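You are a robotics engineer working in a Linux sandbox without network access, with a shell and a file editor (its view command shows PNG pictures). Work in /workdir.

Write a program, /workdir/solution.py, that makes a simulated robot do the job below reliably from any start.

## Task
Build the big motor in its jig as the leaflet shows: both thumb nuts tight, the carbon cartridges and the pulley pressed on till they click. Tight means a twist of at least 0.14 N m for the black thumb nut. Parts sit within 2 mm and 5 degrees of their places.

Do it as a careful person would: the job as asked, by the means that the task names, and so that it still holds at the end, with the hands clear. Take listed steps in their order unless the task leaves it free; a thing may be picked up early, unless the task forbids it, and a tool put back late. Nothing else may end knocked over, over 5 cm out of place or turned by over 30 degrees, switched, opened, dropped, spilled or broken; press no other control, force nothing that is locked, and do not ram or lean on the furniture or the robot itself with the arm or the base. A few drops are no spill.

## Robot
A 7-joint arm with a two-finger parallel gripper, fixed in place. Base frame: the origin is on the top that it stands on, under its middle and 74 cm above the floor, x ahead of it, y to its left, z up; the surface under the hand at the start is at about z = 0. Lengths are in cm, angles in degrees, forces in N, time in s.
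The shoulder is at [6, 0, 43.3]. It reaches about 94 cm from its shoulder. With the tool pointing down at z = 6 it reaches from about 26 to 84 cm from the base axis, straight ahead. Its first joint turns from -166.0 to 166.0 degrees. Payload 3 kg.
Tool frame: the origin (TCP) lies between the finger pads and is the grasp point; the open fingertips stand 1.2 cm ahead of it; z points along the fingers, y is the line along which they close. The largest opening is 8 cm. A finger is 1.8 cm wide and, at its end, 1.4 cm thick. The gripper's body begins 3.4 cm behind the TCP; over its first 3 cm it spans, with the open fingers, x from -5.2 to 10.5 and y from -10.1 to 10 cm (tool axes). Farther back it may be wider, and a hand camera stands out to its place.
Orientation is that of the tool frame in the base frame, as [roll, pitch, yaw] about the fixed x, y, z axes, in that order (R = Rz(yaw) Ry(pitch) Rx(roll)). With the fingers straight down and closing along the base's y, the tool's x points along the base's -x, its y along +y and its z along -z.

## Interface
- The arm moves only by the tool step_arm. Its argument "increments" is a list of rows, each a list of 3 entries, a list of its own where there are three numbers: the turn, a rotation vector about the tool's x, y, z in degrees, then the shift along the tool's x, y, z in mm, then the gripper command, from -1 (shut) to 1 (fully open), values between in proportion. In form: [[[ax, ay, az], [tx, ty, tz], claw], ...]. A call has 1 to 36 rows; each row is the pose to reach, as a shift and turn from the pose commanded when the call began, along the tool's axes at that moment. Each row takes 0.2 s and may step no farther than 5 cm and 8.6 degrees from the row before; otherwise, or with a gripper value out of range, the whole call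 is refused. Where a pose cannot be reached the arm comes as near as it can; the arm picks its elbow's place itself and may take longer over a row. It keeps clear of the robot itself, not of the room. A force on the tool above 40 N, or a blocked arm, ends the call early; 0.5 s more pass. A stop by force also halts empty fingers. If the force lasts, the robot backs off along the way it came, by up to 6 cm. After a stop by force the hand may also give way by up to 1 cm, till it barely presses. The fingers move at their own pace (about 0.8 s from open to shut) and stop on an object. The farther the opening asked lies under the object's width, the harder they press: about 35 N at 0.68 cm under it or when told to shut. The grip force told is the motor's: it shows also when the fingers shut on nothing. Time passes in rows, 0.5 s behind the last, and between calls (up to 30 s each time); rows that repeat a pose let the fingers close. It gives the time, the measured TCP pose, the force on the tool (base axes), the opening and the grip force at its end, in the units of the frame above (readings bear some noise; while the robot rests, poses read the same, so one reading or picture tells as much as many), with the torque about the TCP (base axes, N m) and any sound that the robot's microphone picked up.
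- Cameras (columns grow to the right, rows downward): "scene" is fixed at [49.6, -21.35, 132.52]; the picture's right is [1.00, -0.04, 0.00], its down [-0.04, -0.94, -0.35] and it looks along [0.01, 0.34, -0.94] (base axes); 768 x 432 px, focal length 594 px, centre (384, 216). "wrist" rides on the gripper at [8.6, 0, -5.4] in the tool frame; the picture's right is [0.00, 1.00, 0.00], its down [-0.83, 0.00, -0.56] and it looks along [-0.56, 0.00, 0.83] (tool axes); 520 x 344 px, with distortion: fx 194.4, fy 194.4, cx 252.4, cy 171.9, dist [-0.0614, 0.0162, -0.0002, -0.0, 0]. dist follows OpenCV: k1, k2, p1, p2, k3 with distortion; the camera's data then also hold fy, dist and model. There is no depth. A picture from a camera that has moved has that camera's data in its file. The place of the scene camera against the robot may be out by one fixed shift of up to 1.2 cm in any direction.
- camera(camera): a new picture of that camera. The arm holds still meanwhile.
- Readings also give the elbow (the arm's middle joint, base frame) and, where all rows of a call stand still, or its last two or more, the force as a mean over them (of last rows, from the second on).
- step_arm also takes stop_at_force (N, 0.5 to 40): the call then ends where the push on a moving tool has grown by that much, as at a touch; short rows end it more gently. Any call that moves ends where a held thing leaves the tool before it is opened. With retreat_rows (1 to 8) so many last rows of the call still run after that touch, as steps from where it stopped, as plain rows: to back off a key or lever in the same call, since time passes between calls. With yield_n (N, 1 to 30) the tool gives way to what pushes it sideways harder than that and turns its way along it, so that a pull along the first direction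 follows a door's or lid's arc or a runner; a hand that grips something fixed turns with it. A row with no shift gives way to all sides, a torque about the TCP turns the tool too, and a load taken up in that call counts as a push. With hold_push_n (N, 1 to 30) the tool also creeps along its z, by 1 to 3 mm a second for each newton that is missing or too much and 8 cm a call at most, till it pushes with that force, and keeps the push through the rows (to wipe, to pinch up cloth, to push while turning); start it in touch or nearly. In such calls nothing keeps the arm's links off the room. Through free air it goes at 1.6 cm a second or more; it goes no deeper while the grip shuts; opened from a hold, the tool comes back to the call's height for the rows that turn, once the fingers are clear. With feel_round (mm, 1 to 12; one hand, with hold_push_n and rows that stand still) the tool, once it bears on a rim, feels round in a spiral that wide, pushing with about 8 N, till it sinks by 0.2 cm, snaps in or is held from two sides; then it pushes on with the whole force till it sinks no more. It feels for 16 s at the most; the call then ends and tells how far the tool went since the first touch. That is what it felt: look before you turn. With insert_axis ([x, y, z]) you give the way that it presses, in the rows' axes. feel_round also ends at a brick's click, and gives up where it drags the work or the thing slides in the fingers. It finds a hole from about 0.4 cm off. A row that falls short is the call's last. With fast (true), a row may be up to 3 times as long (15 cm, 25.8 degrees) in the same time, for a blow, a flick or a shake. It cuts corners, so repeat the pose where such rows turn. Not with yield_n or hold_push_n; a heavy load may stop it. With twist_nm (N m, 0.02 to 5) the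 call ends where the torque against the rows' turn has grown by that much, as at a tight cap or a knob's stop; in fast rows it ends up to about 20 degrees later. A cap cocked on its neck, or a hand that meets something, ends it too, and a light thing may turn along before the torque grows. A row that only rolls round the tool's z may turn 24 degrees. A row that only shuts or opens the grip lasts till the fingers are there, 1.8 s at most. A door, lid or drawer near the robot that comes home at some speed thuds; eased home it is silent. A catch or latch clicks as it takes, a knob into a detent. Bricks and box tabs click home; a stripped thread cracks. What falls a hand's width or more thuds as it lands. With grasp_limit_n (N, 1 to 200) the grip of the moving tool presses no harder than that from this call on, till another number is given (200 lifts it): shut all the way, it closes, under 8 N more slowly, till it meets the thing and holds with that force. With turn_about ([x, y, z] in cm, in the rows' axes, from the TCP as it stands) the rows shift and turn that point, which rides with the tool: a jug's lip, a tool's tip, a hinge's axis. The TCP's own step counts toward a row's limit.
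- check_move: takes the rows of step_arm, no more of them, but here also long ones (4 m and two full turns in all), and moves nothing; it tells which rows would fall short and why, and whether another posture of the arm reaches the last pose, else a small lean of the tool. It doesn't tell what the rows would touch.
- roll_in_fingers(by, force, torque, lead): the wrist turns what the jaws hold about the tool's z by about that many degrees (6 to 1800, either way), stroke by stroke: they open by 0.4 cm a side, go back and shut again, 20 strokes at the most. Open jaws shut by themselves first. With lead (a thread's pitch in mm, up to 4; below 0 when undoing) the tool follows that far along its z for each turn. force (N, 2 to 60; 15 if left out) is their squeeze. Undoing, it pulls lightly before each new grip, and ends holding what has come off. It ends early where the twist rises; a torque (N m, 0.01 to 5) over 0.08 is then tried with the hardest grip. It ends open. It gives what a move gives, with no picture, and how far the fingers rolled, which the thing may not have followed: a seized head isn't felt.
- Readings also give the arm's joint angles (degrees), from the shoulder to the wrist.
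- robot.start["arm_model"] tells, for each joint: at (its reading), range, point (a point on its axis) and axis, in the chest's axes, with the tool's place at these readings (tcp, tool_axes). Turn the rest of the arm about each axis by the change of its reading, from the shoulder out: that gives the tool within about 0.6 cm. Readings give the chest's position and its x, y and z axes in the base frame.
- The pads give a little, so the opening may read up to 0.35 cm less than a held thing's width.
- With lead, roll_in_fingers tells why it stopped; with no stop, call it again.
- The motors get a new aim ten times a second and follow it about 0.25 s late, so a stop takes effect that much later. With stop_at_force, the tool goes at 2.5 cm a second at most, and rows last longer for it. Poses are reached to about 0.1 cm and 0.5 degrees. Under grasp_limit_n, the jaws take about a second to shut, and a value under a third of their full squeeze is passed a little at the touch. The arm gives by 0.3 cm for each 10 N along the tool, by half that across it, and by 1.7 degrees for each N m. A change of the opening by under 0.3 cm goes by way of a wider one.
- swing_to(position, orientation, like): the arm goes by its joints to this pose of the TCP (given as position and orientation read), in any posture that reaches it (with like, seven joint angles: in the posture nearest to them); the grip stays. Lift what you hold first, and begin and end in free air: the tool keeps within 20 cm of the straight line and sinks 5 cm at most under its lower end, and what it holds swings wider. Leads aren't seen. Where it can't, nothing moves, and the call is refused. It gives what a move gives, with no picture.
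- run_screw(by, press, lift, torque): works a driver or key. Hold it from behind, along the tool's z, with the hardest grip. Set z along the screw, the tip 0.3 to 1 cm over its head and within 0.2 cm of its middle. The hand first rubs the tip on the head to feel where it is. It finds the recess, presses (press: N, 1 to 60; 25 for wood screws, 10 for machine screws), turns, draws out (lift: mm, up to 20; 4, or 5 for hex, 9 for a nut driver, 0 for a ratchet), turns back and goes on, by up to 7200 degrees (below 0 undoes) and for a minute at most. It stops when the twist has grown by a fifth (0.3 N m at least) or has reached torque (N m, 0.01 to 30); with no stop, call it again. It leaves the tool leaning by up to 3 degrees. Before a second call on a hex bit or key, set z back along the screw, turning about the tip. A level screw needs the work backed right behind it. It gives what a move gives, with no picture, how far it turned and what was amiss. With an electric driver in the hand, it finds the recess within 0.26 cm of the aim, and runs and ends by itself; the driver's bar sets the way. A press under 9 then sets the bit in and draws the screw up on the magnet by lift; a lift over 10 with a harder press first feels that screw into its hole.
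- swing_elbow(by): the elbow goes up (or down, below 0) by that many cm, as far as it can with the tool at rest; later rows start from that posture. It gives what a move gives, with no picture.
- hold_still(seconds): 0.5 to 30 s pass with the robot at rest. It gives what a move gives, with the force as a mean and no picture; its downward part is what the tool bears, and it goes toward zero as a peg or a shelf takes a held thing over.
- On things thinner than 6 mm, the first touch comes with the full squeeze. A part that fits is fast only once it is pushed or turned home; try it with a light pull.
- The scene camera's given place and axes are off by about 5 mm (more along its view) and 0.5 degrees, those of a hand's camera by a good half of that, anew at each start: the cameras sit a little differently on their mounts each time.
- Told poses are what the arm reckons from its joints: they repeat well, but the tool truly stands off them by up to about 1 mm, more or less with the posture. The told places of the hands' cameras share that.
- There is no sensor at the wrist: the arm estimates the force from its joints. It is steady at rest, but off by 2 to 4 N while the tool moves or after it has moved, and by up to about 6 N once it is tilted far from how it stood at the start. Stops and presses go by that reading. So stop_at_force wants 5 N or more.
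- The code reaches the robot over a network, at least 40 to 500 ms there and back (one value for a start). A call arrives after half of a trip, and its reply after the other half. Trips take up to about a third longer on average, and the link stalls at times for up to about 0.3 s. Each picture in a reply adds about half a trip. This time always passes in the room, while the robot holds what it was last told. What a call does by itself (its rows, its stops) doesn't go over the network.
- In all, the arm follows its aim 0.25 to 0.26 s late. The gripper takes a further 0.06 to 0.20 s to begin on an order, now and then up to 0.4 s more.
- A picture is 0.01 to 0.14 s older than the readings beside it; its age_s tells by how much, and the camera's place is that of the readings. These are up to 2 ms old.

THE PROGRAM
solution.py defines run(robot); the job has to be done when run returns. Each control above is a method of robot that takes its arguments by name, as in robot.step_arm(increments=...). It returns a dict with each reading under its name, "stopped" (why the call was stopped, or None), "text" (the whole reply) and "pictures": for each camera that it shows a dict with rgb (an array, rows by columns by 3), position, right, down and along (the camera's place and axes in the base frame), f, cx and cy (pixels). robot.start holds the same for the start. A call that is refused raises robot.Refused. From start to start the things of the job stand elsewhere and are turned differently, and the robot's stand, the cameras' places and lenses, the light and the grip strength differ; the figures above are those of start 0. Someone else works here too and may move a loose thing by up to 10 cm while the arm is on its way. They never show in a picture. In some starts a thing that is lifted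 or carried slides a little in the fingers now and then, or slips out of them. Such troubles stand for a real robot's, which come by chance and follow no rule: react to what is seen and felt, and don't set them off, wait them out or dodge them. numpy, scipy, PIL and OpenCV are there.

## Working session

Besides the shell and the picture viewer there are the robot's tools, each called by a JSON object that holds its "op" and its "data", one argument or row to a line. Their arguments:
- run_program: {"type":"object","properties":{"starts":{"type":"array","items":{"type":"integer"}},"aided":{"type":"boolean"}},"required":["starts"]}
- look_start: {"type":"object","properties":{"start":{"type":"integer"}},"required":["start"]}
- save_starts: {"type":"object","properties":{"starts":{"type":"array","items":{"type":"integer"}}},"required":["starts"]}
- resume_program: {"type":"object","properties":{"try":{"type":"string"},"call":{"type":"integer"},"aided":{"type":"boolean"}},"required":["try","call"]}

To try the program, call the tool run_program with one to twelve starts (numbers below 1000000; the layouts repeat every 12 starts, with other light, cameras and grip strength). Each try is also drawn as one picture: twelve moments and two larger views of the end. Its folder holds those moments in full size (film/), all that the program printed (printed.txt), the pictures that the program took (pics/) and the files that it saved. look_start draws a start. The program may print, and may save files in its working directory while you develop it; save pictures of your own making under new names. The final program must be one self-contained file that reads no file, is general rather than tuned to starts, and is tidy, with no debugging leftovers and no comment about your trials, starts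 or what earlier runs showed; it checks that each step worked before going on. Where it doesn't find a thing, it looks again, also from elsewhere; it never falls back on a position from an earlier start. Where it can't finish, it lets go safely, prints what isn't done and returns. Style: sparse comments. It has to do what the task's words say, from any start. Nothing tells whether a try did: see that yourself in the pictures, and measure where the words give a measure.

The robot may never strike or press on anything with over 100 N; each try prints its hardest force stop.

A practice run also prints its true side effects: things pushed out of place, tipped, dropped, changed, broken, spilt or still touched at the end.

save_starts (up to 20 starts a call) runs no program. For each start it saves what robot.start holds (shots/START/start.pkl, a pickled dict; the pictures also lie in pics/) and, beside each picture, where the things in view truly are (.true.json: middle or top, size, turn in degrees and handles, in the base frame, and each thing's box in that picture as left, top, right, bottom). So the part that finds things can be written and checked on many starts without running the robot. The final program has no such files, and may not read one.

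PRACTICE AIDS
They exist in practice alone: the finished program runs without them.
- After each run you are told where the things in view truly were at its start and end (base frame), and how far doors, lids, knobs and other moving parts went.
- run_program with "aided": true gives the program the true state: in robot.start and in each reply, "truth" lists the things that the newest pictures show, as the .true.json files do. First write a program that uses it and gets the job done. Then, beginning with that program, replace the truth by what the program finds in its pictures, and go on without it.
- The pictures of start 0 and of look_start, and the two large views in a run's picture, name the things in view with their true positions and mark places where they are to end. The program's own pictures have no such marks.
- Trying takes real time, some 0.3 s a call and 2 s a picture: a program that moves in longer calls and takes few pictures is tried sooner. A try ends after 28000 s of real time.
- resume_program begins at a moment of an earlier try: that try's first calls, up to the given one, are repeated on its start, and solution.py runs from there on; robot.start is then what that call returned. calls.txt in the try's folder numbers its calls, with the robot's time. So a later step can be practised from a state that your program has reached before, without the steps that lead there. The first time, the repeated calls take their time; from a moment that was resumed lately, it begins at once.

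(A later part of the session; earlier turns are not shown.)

```bash
cd /workdir; cat src/f_arm.py; cat src/g_plan.py
```

```text
# ---------------------------------------------------------------- the arm

DOWN = np.diag([-1., 1., -1.])
CEILING = 14.8


def pointing(yaw, pitch=0.):
    """Tool axes, fingers down. The camera looks toward `yaw`; a positive pitch raises the camera's side."""
    return rot(Z * yaw) @ DOWN @ rot(Y * pitch)


def floats(v):
    return [float(k) for k in v]


class Trouble(Exception):
    pass


class Lost(Trouble):
    pass


class Kinematics:
    REST = np.array([0., 10., 0., 110., 0., 60., -45.])
    ELBOW = (30., 170.)

    def __init__(self, start):
        model, chest = start["arm_model"], np.array(start["chest position"])
        self.zero, self.range = np.array(model["at"]), np.array(model["range"])
        self.points, self.axes = np.array(model["point"]) + chest, unit(model["axis"])
        self.tool = Pose(model["tcp"] + chest, Rotation.from_euler("xyz", start["orientation"], True).as_matrix())
        self.shoulder, self.solved = self.points[1], {}
        self.longest, self.shortest = (norm(self.forward(np.r_[self.REST[:3], k, self.REST[4:]])[1][5] - self.shoulder)
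                                       for k in self.ELBOW)
        wrist = self.tool.local(self.points[5])
        self.wrist_back, self.wrist_side = -wrist[2], norm(wrist[:2])

    def forward(self, q):
        R, p, points, axes = np.eye(3), np.zeros(3), np.zeros((7, 3)), np.zeros((7, 3))
        for k in range(7):
            points[k], axes[k] = R @ self.points[k] + p, R @ self.axes[k]
            turn = rot(axes[k] * (q[k] - self.zero[k]))
            R, p = turn @ R, points[k] + turn @ (p - points[k])
        return Pose(p, R) @ self.tool, points, axes

    def slack(self, p, axis):
        """How much farther the arm could stretch or fold with the tool at p."""
        arm = p - self.wrist_back * axis - self.shoulder
        along = np.sum(arm * axis, -1)
        span = np.hypot(along, np.sqrt(np.sum(arm * arm, -1) - along ** 2) - self.wrist_side)
        return np.minimum(self.longest - span, span - self.shortest)

    def eased(self, pose):
        """The pose, leant just enough that the arm has slack."""
        side = unit(np.cross(Z, pose.p - self.shoulder)) * (1 if norm(pose.p - self.shoulder) < 60 else -1)
        leant = (pose.turned(side * k) for k in range(0, 50, 2))
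        return next((k for k in leant if self.slack(k.p, k.axis) > 0), pose)

    def polar(self, pose):
        """Azimuth and radius about the shoulder, height, lean, and the twist within the last joint's span."""
        out = pose.p - self.shoulder
        R = rot(Z * -heading(out)) @ pose.R
        lean = turn_onto(-Z, R[:, 2])
        twist = wrap(heading(-(lean.T @ R)[:, 0]) - 45) + 45
        return np.array([heading(out), norm(out[:2]), pose.p[2], *rotvec(lean)[:2], twist])

    def from_polar(self, v):
        turn = rot(Z * v[0])
        return Pose(self.shoulder * (1, 1, 0) + turn @ (v[1], 0, v[2]), turn @ rot((*v[3:5], 0)) @ pointing(v[5]))

    def solve(self, goal, margin=6.):
        key = (*np.round(goal.p), *np.round(goal.R[:, 1:] * 25).flat)
        if key not in self.solved:
            self.solved[key] = self.descend(goal, margin) if self.slack(goal.p, goal.axis) > 0 else None
        return self.solved[key]

    def descend(self, goal, margin):
        azimuth, *_, twist = self.polar(goal)
        q, ease = self.REST + [azimuth, 0, 0, 0, 0, 0, 45 - twist], np.array([1, 1, .5, 1, 1, 1, 1])
        lo, hi = self.range[:, 0] + margin, self.range[:, 1] - margin
        lo[3], hi[3] = self.ELBOW
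        for _ in range(30):
            q = np.clip(q, lo, hi)
            pose, points, axes = self.forward(q)
            error = np.r_[goal.p - pose.p, 20 * np.radians(rotvec(goal.R @ pose.R.T))]
            if norm(error) < .1:
                return q
            J = np.vstack([np.cross(axes, pose.p - points).T, 20 * axes.T]) * ease
            for _ in range(2):
                step = J.T @ np.linalg.solve(J @ J.T + (1 + .5 * norm(error)) * np.eye(6), error)
                J = J * ~(((q <= lo) & (step < 0)) | ((q >= hi) & (step > 0)))
            step = np.degrees(step) * ease
            if np.abs(step).max() < .02:
                break
            q = q + step * min(1, 25 / np.abs(step).max())
        return None


class Arm:
    def __init__(self, robot, room):
        self.robot, self.room, self.kinematics, self.mount = robot, room, Kinematics(robot.start), Pose()
        self.clicks, self.in_hand, self.held_width = 0, None, 0.
        self.read(robot.start)
        self.aim, self.opening, self.squeeze = self.tool, self.width, 15.
        self.lens = self.tool.inv() @ View(robot.start["pictures"]["wrist"], self.tool, self.width, self.mount).told

    def read(self, reply):
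        self.reply = reply
        self.tool = Pose(reply["position"], Rotation.from_euler("xyz", reply["orientation"], True).as_matrix())
        self.width, self.force = reply["grip_width"], np.array(reply["wrist_force"])
        self.clicks += any(k in str(reply.get("heard")) for k in ("snap", "click"))
        return reply

    def row(self, pose):
        step = self.aim.inv() @ pose
        return [floats(rotvec(step.R)), floats(step.p * 10), float(np.clip(self.opening / 4 - 1, -1, 1))]

    def rows(self, poses, step=4., turn=8.):
        path, last = [], self.aim
        for pose in poses:
            far, round_ = last.gap(pose)
            rolls = far < 1e-3 and angle(last.axis, pose.axis) < .01
            n = max(1, int(np.ceil(max(far / step, round_ / (turn * (2.5 if rolls else 1))) - 1e-6)))
            path += [last.toward(pose, (k + 1) / n) for k in range(n)]
            last = pose
        return path

    def follow(self, poses, step=4., turn=8., hold=0, **options):
        """Go through the poses in rows; tells why the arm stopped short, or None."""
        path = self.rows(poses, step, turn) + [poses[-1]] * hold
        for k in range(0, len(path), 36):
            rows, begin = path[k:k + 36], self.aim
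            reply = self.read(self.robot.step_arm(increments=[self.row(p) for p in rows],
                                                  grasp_limit_n=self.squeeze, **options))
            short = "out of reach" in reply["text"] and "out of reach"
            self.aim, way = rows[-1], rows[-1].p - begin.p
            if "row's line" in reply["text"] and len(poses) == 1 and norm(way) > 1e-3:
                self.aim = begin.toward(rows[-1], (self.tool.p - begin.p) @ way / (way @ way))
            elif reply["stopped"] or short or "commanded pose" in reply["text"] or "hold_push_n" in options:
                self.aim = self.tool
            if self.room.held and not self.opening and (self.width < self.held_width / 2 or "left the" in str(reply["stopped"])):
                raise Trouble(f"the {self.room.held.kind.name} slipped out of the fingers")
            if reply["stopped"] or short:
                return reply["stopped"] or short
        return None

    def go(self, pose, **options):
        return self.follow([pose], **options)

    def shift(self, by, **options):
        return self.go(self.aim.moved(by), **options)

    def fingers(self, opening, squeeze=None):
        self.opening, self.squeeze = opening, squeeze or self.squeeze
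        self.go(self.aim, hold=0 if opening else 2)

    def feel(self, pose, force, step):
        """Go toward the pose until the push has grown by this force."""
        return self.go(pose, step=step, stop_at_force=force)

    def reach(self, pose):
        """Go to a pose near things, stopping at a touch."""
        for _ in range(2):
            self.go(pose, step=.5, stop_at_force=8, hold=1)
            if norm(self.tool.p - pose.p) < .3:
                return
            self.resync()
        raise Trouble("the hand met something on its way")

    def settle(self, pose):
        for _ in range(3):
            self.go(pose, step=.5, hold=1)
            error = self.tool.p - pose.p
            if norm(error * (1, 1, .35)) < .04:
                return
            self.aim = self.aim.moved(.8 * error)

    def carry(self, pose, **options):
        stop = self.go(pose, **options)
        if stop:
            raise Trouble(f"the arm was stopped ({stop})")

    def take(self, thing):
        self.room.held, self.in_hand, self.held_width = thing, self.tool.inv() @ thing.pose, self.width

    def load(self):
        return Thing(self.room.held.shape, self.tool @ self.in_hand)

    def let_go(self, opening):
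        self.room.held = None
        self.fingers(opening)
        self.go(self.aim)

    def withdraw(self):
        """Rise clear of everything, and open the fingers if they are empty."""
        high = self.overhead(self.aim)
        self.shift(Z * min(2.5, high.p[2] - self.aim.p[2]), step=1.)
        self.follow(self.shaft(self.aim, high) + [high])
        if not self.room.held:
            self.opening = 8.
        self.go(self.aim, hold=1)

    def look(self):
        picture = self.robot.camera(camera="wrist")["pictures"]["wrist"]
        return View(picture, self.tool, self.width, self.mount)

    def overhead(self, pose, ceiling=CEILING):
        """The pose, raised until the hand and what it holds are above everything."""
        corners = [finger_corners(8), BODY_CORNERS] + ([self.in_hand(self.room.held.shape.hull)] if self.room.held else [])
        raised = pose
        for _ in range(2):
            rise = max(0., ceiling - raised(np.vstack(corners))[:, 2].min())
            raised = self.kinematics.eased(Pose(raised.p + Z * rise, pose.R))
        return raised

    def shaft(self, low, high):
        """The way straight up between two poses, without them."""
        shares = np.arange(2, high.p[2] - low.p[2] - 1, 2) / max(high.p[2] - low.p[2], 1)
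        path = [self.kinematics.eased(Pose(low.p + k * (high.p - low.p), low.R)) for k in shares]
        return path if low.gap(high)[1] > .1 else []

    def arch(self, begin, end):
        a, b = self.kinematics.polar(begin), self.kinematics.polar(end)
        sweep = np.radians(abs(b[0] - a[0])) * max(a[1], b[1])
        length, turn = np.hypot(sweep, norm(b[1:3] - a[1:3])), abs(b[0] - a[0] + b[5] - a[5]) + norm(b[3:5] - a[3:5])
        n = int(max(length / 4, turn / 7.5)) + 1
        bulge = min(max(0., 32 - (a[1] + b[1]) / 2), sweep / 2)
        return [self.kinematics.from_polar(a + s * (b - a) + np.eye(6)[1] * bulge * 4 * s * (1 - s))
                for s in np.arange(1, n + 1) / n]

    def leeway(self, path):
        middle = np.mean([k.p for k in path], 0)
        obstacles = Obstacles(self.room, middle, 20 + max(norm(k.p - middle) for k in path))
        width, held = max(self.width, self.opening), self.room.held
        gaps = [min(obstacles.ground(k, width), *obstacles.gaps(k, width)) for k in path]
        if held:
            poses = [k @ self.in_hand for k in path]
            corners = [k(held.shape.hull) for k in poses]
            gaps = np.min([gaps, [obstacles.room_for(held.shape, k) for k in poses],
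                           [(k[:, 2] - self.room.floor(k, 1)).min() for k in corners]], 0)
        return np.array(gaps)

    def route(self, goal):
        direct = [self.kinematics.eased(k) for k in self.arch(self.aim, goal)]
        if self.aim.gap(goal)[0] < 15 and self.leeway(self.rows(direct, 1, 4)).min() > 1.8:
            return direct
        for ceiling in (CEILING, CEILING + 6, CEILING + 14):
            begin, end = self.overhead(self.aim, ceiling), self.overhead(goal, ceiling)
            above = [self.overhead(k, ceiling) for k in self.arch(begin, end)]
            if self.leeway(above).min() > 1:
                break
        return (self.shaft(self.aim, begin) + [begin] * (begin.gap(self.aim)[0] > .05) + above
                + self.shaft(goal, end)[::-1] + [goal] * (end.gap(goal)[0] > 0))

    def travel(self, goal, exact=True):
        for _ in range(2):
            stop = self.follow(self.route(goal), step=4.8, turn=8.4, hold=1)
            shift, turn = self.tool.gap(goal)
            if stop and stop != "out of reach":
                break
            if shift < .7 and turn < 3:
                return self.resync(.5)
            self.resync()
            if not exact and shift < 8:
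                return self.go(self.aim, hold=1)
        raise Trouble(f"the arm didn't get there ({stop or 'it fell short'})")

    def resync(self, share=1.):
        """Rows count from the commanded pose, which isn't told: in free air it is near the measured one."""
        self.aim = self.aim.toward(self.tool, share)

    def vantage(self, target, distance, yaw, pitch):
        """A free and reachable pose, as near to the wish as can be, from which the camera sees the target."""
        obstacles = Obstacles(self.room, target, 45)
        changes = itertools.product((0, 20, -20, 45, -45, 70, -70, 100, -100, 140, -140, 180), (0, 12, -15, -30, -45, -60),
                                    (0, 3, 6, 10))
        for turn, tip, back in sorted(changes, key=lambda k: abs(k[0]) / 25 + abs(k[1]) / 12 + k[2] / 3):
            R = pointing(yaw + turn, pitch + tip)
            pose = Pose(target - R @ (self.lens.p + (distance + back) * self.lens.axis), R)
            if (self.kinematics.slack(pose.p, pose.axis) > 3 and obstacles.ground(pose, 8) > 2
                    and min(obstacles.gaps(pose, 8, Z * np.arange(0, 10, 2)[:, None])) > 1.5
                    and not STAND.hides(target[None], pose(self.lens.p), .5)[0]
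                    and self.kinematics.solve(pose) is not None and self.reaches(pose)):
                return pose
        return None

    def reaches(self, pose):
        path = self.arch(self.aim, self.overhead(pose))
        rows = path[::-1][::max(4, len(path) // 8)][::-1] + [pose]
        return "fall short" not in self.robot.check_move(increments=[self.row(k) for k in rows])["text"]


# ---------------------------------------------------------------- choosing grasps

class Grasp:
    """`pose` is the tool in the part's frame; `overlap` is the length of the line of contact."""

    def __init__(self, pose, hold, overlap, cost=0.):
        self.pose, self.hold, self.overlap = pose, hold, overlap
        self.cost = cost + hold.cost + 3 * max(0., 1.1 - overlap) + .3 * (1.8 - min(overlap, 1.8))


@functools.cache
def grasps(kind):
    """Grips along each hold at every pitch: through the pad's middle, or biting only so far past the line."""
    found = []
    for hold in kind.holds:
        length, along, line = norm(hold.b - hold.a), unit(hold.b - hold.a), spaced(hold.a, hold.b, .04)
        depths = [k for k in (-.4, -.3, -.2, -.1, .05, .2, .35, .5, .7, 1., 1.4, 1.9, 2.5, 3.2) if k <= length / 2 + .01]
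        for closing, pitch in itertools.product([hold.closing, -hold.closing][:1 + bool(kind.turns)], range(0, 360, 6)):
            axis = rot(closing * pitch) @ -along
            R = np.column_stack([np.cross(closing, axis), closing, axis])
            across = unit(axis - (axis @ along) * along)
            full = .7 * (axis @ across) + .9 * abs(R[:, 0] @ across)
            for bite in [full] + [k for k in hold.bites if k < full and axis @ across > .5]:
                for s in depths + [length - k for k in depths] if bite == full else np.arange(-.4, length + .5, .3):
                    pose = Pose(hold.a + s * along - .5 * axis - (full - bite) * across, R)
                    Q = pose.local(line)
                    overlap = length * np.mean((np.abs(Q[:, 0]) < .85) & (Q[:, 2] > -.55) & (Q[:, 2] < 1.2))
                    if overlap > (.27 if pitch % 180 == 0 else .45):
                        found.append(Grasp(pose, hold, overlap, 2 * (full - bite)))
    return found


class Stance:
    """A part's pose with the hand on it: how wide the fingers open and which way the hand comes and goes."""

    def __init__(self, pose, grasp, opening, way, cost):
        self.pose, self.grasp, self.opening, self.way, self.cost = pose, grasp, opening, way, cost

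    @property
    def tool(self):
        return self.pose @ self.grasp.pose


class Site:
    """The ways in which the hand could be on a part that stands in one of these poses."""
    SWEEP = np.array([.5, 1.1, 1.8, 2.7, 3.8, 5., 6.5, 8.5])[:, None]

    def __init__(self, arm, thing, poses, lean=66., twists=(-105, 195), plays=(1., .6), upward=False):
        self.arm, self.thing, self.poses = arm, thing, poses
        self.lean, self.twists, self.plays, self.upward = lean, twists, plays, upward
        self.obstacles = Obstacles(arm.room, poses[0](thing.shape.middle), without=[thing])
        self.rated, self.culprits = {}, {}

    def choices(self):
        """The grasps that aren't ruled out at once, with their bounds."""
        choices = grasps(self.thing.kind)
        bounds = np.vstack([self.bounds(choices[k:k + 1000]) for k in range(0, len(choices), 1000)])
        keep = np.flatnonzero(np.isfinite(bounds).any(1))
        return [choices[k] for k in keep], bounds[keep]

    def bounds(self, choices):
        """A quick lower bound on the cost of each grasp in each pose."""
        kinematics = self.arm.kinematics
        R = np.einsum("sij,gjk->gsik", [k.R for k in self.poses], [g.pose.R for g in choices])
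        p = np.stack([k([g.pose.p for g in choices]) for k in self.poses], 1)
        lean, out = np.degrees(np.arccos(np.clip(-R[..., 2, 2], -1, 1))), p - kinematics.shoulder
        twist = wrap(np.degrees(np.arctan2(R[..., 1, 1], R[..., 0, 1]) - np.arctan2(out[..., 1], out[..., 0])) - 135) + 45
        slack = np.minimum(kinematics.slack(p, R[..., 2]), kinematics.slack(p + 4 * Z, R[..., 2]))
        fine = ((lean <= self.lean) & (np.abs(R[..., 2, 1]) < .45) & (slack > .1)
                & (twist > self.twists[0]) & (twist < self.twists[1]))
        corners = p[fine][:, None] + np.einsum("nij,cj->nci", R[fine], np.vstack([finger_corners(2), BODY_CORNERS[:48]]))
        fine[fine] = (corners[..., 2] - self.arm.room.floor(corners, -1.5)).min(1) > .02
        cost = lean / 25 + (lean / 30) ** 2 + 8 * R[..., 2, 1] ** 2 + ((twist - 45) / 170) ** 2 + .4 * (1.5 - slack).clip(0)
        return np.where(fine, cost, np.inf)

    def ways(self, pose, tool):
        """The directions in which the part can leave, each with its cost."""
        ways = [(Z, 0.)]
        if not self.upward and tool.axis[2] > -.97:
            ways += [(-tool.axis, .3), (unit(unit(tool.axis * (-1, -1, 0)) + .1 * Z), 2.)]
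        P = pose(self.thing.shape.hull)
        swept = [(P + (self.SWEEP * way)[:, None]).reshape(-1, 3) for way, _ in ways]
        return [k for k, P in zip(ways, swept) if STAND.distance(P).min() > .15]

    def rate(self, pose, grasp, base):
        tool, best = pose @ grasp.pose, None
        own = grasp.pose.local(self.thing.shape.cloud)
        if self.obstacles.gaps(tool, grasp.hold.width)[0] < .07:
            return None
        for extra, play in enumerate(self.plays):
            opening = min(8., grasp.hold.width + play)
            ground = self.obstacles.ground(tool, opening)
            tips, body = self.obstacles.gaps(tool, opening)
            if ground < .02 or body < .2:
                return None
            if tips < .07:
                continue
            for way, toll in self.ways(pose, tool):
                Q = (own - (self.SWEEP * way @ tool.R)[:, None]).reshape(-1, 3)
                swept = self.obstacles.gaps(tool, opening, self.SWEEP * way)
                near, bulk = min(tips, swept[0]), min(body, swept[1], body_distance(Q))
                cost = (base + .5 * extra + toll + 4 * max(0., .5 - near) + 2.5 * max(0., 1 - bulk)
                        + 4 * max(0., .25 - ground))
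                if near > .07 and bulk > .2 and finger_distance(Q, opening) > .1 and (not best or cost < best.cost):
                    best = Stance(pose, grasp, opening, way, cost)
            if best and best.cost < base + .5:
                break
        return best

    def blame(self, tool, width):
        """Remember the points nearest to the hand, which are likely to be in the way of other grasps too."""
        Q = tool.local(self.obstacles.cloud)
        for distances in (finger_distances(Q, width), finger_distances(Q, width + self.plays[-1]), body_distances(Q)):
            if distances.min(initial=1) < .8:
                self.culprits[distances.argmin()] = [k.local(self.obstacles.cloud[distances.argmin()]) for k in self.poses]

    def raised(self, grasp, bounds):
        """The bounds, with what the remembered points add to them."""
        rows = np.flatnonzero(np.isfinite(bounds))
        if not self.culprits or not len(rows):
            return bounds
        Q, bounds = grasp.pose.local(np.array(list(self.culprits.values()))[:, rows]), bounds.copy()
        shut, *tips = (finger_distances(Q, grasp.hold.width + play).min(0) for play in (0, *self.plays))
        tips, body = np.max(tips, 0), body_distances(Q).min(0)
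        bounds[rows] += np.where((np.minimum(shut, tips) < .07) | (body < .2), np.inf,
                                 4 * (.5 - tips).clip(0) + 2.5 * (1 - body).clip(0))
        return bounds

    def best(self, grasp, bases, limit):
        best, bounds = None, self.raised(grasp, np.where(bases < limit, bases, np.inf))
        while bounds.min() < limit:
            k = bounds.argmin()
            if (grasp, k) not in self.rated:
                self.rated[grasp, k] = self.rate(self.poses[k], grasp, bases[k])
            stance, bound, bounds[k] = self.rated[grasp, k], bounds[k], np.inf
            if stance and stance.cost < limit and self.arm.kinematics.solve(stance.tool) is not None:
                best, limit = stance, stance.cost - .2
            if not stance or stance.cost > bound + .3:
                self.blame(self.poses[k] @ grasp.pose, grasp.hold.width)
                bounds = self.raised(grasp, np.where(bounds < limit, bases, np.inf))
        return best

    def stance(self, grasp, limit=25.):
        return self.best(grasp, self.bounds([grasp])[0], limit)


def choose(here, there, limit=25., patience=1200):
    """The best grasp that works at both sites, as a pair of stances."""
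    choices, first = here.choices
    if not choices:
        return None
    second, best = there.bounds(choices), None
    least, patience = np.array([g.cost for g in choices]) + first.min(1) + second.min(1), patience + len(here.rated)
    for k in np.argsort(least):
        if least[k] >= limit or len(here.rated) + len(there.rated) > patience:
            break
        grasp = choices[k]
        ending = there.raised(grasp, second[k]).min()
        if grasp.cost + first[k].min() + ending >= limit or body_distance(grasp.pose.local(here.thing.shape.cloud)) < .2:
            continue
        begin = here.best(grasp, first[k], limit - grasp.cost - ending)
        end = begin and there.best(grasp, second[k], limit - grasp.cost - begin.cost)
        if end:
            best, limit = (begin, end), .85 * (grasp.cost + begin.cost + end.cost) - .2
    return best


def upright_hand(arm, point, width, thing):
    """The hand pointing down at this point with room round it, turned as little from its present yaw as can be."""
    obstacles, yaw = Obstacles(arm.room, point, without=[thing]), heading(arm.aim.R[:, 1]) - 90

    def cost(turn):
        tool = Pose(point, pointing(yaw + turn))
        tips, body = obstacles.gaps(tool, width, np.vstack([Z * 0, Site.SWEEP * Z]))
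        twist = arm.kinematics.polar(tool)[5]
        return abs(turn) / 90 + 20 * max(0., .2 - tips) + 10 * max(0., .4 - body) + .2 * max(0., abs(twist - 45) - 145)

    return Pose(point, pointing(yaw + min(range(-180, 180, 5), key=cost)))


def free_spots(arm, thing, count=3):
    """Level places with room round them and in easy reach, the best first."""
    room, radius = arm.room, thing.shape.radius
    P = room.jig(lifted(np.mgrid[-30:31:1.5, -18:19:1.5].reshape(2, -1).T, 0))
    P = P[room.floor(P, radius + 1.5) == room.floor(P, -radius - .7)]
    cloud = thinned(Obstacles(room, room.jig.p, 60, [thing]).cloud, 1.)
    clear = np.array([(np.hypot(*(cloud - p)[:, :2].T) - .3 * cloud[:, 2].clip(0, 12)).min() for p in P]) - radius
    reach = np.abs(np.hypot(*(P - arm.kinematics.shoulder)[:, :2].T) - 48)
    merit = clear.clip(None, 7) - .3 * (reach - 7).clip(0) - .03 * np.hypot(*(P - thing.middle)[:, :2].T)
    spots = []
    for p in P[np.argsort(-merit)][clear[np.argsort(-merit)] > 1]:
        if len(spots) < count and all(norm(p - k) > 8 for k in spots):
            spots.append(p)
    return spots


def stages(arm, thing, rest):
    """Sites at which the part could be put down in this rest. A squat part may be let go a little askew."""
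    kind, spots, play = thing.kind, free_spots(arm, thing), .2 * (rest[2, 2] < .9)
    for tilts in [(0,), (10, -10), (18, -18)][:3 if kind.squat else 1]:
        for spot in spots:
            turns = [rot(Z * yaw) @ rot(Y * tilt) @ rest for tilt in tilts for yaw in range(0, 360, 15)]
            yield Site(arm, thing, [kind.resting(R, spot[:2], arm.room.floor(spot) + play) for R in turns], plays=(1.2,))
```

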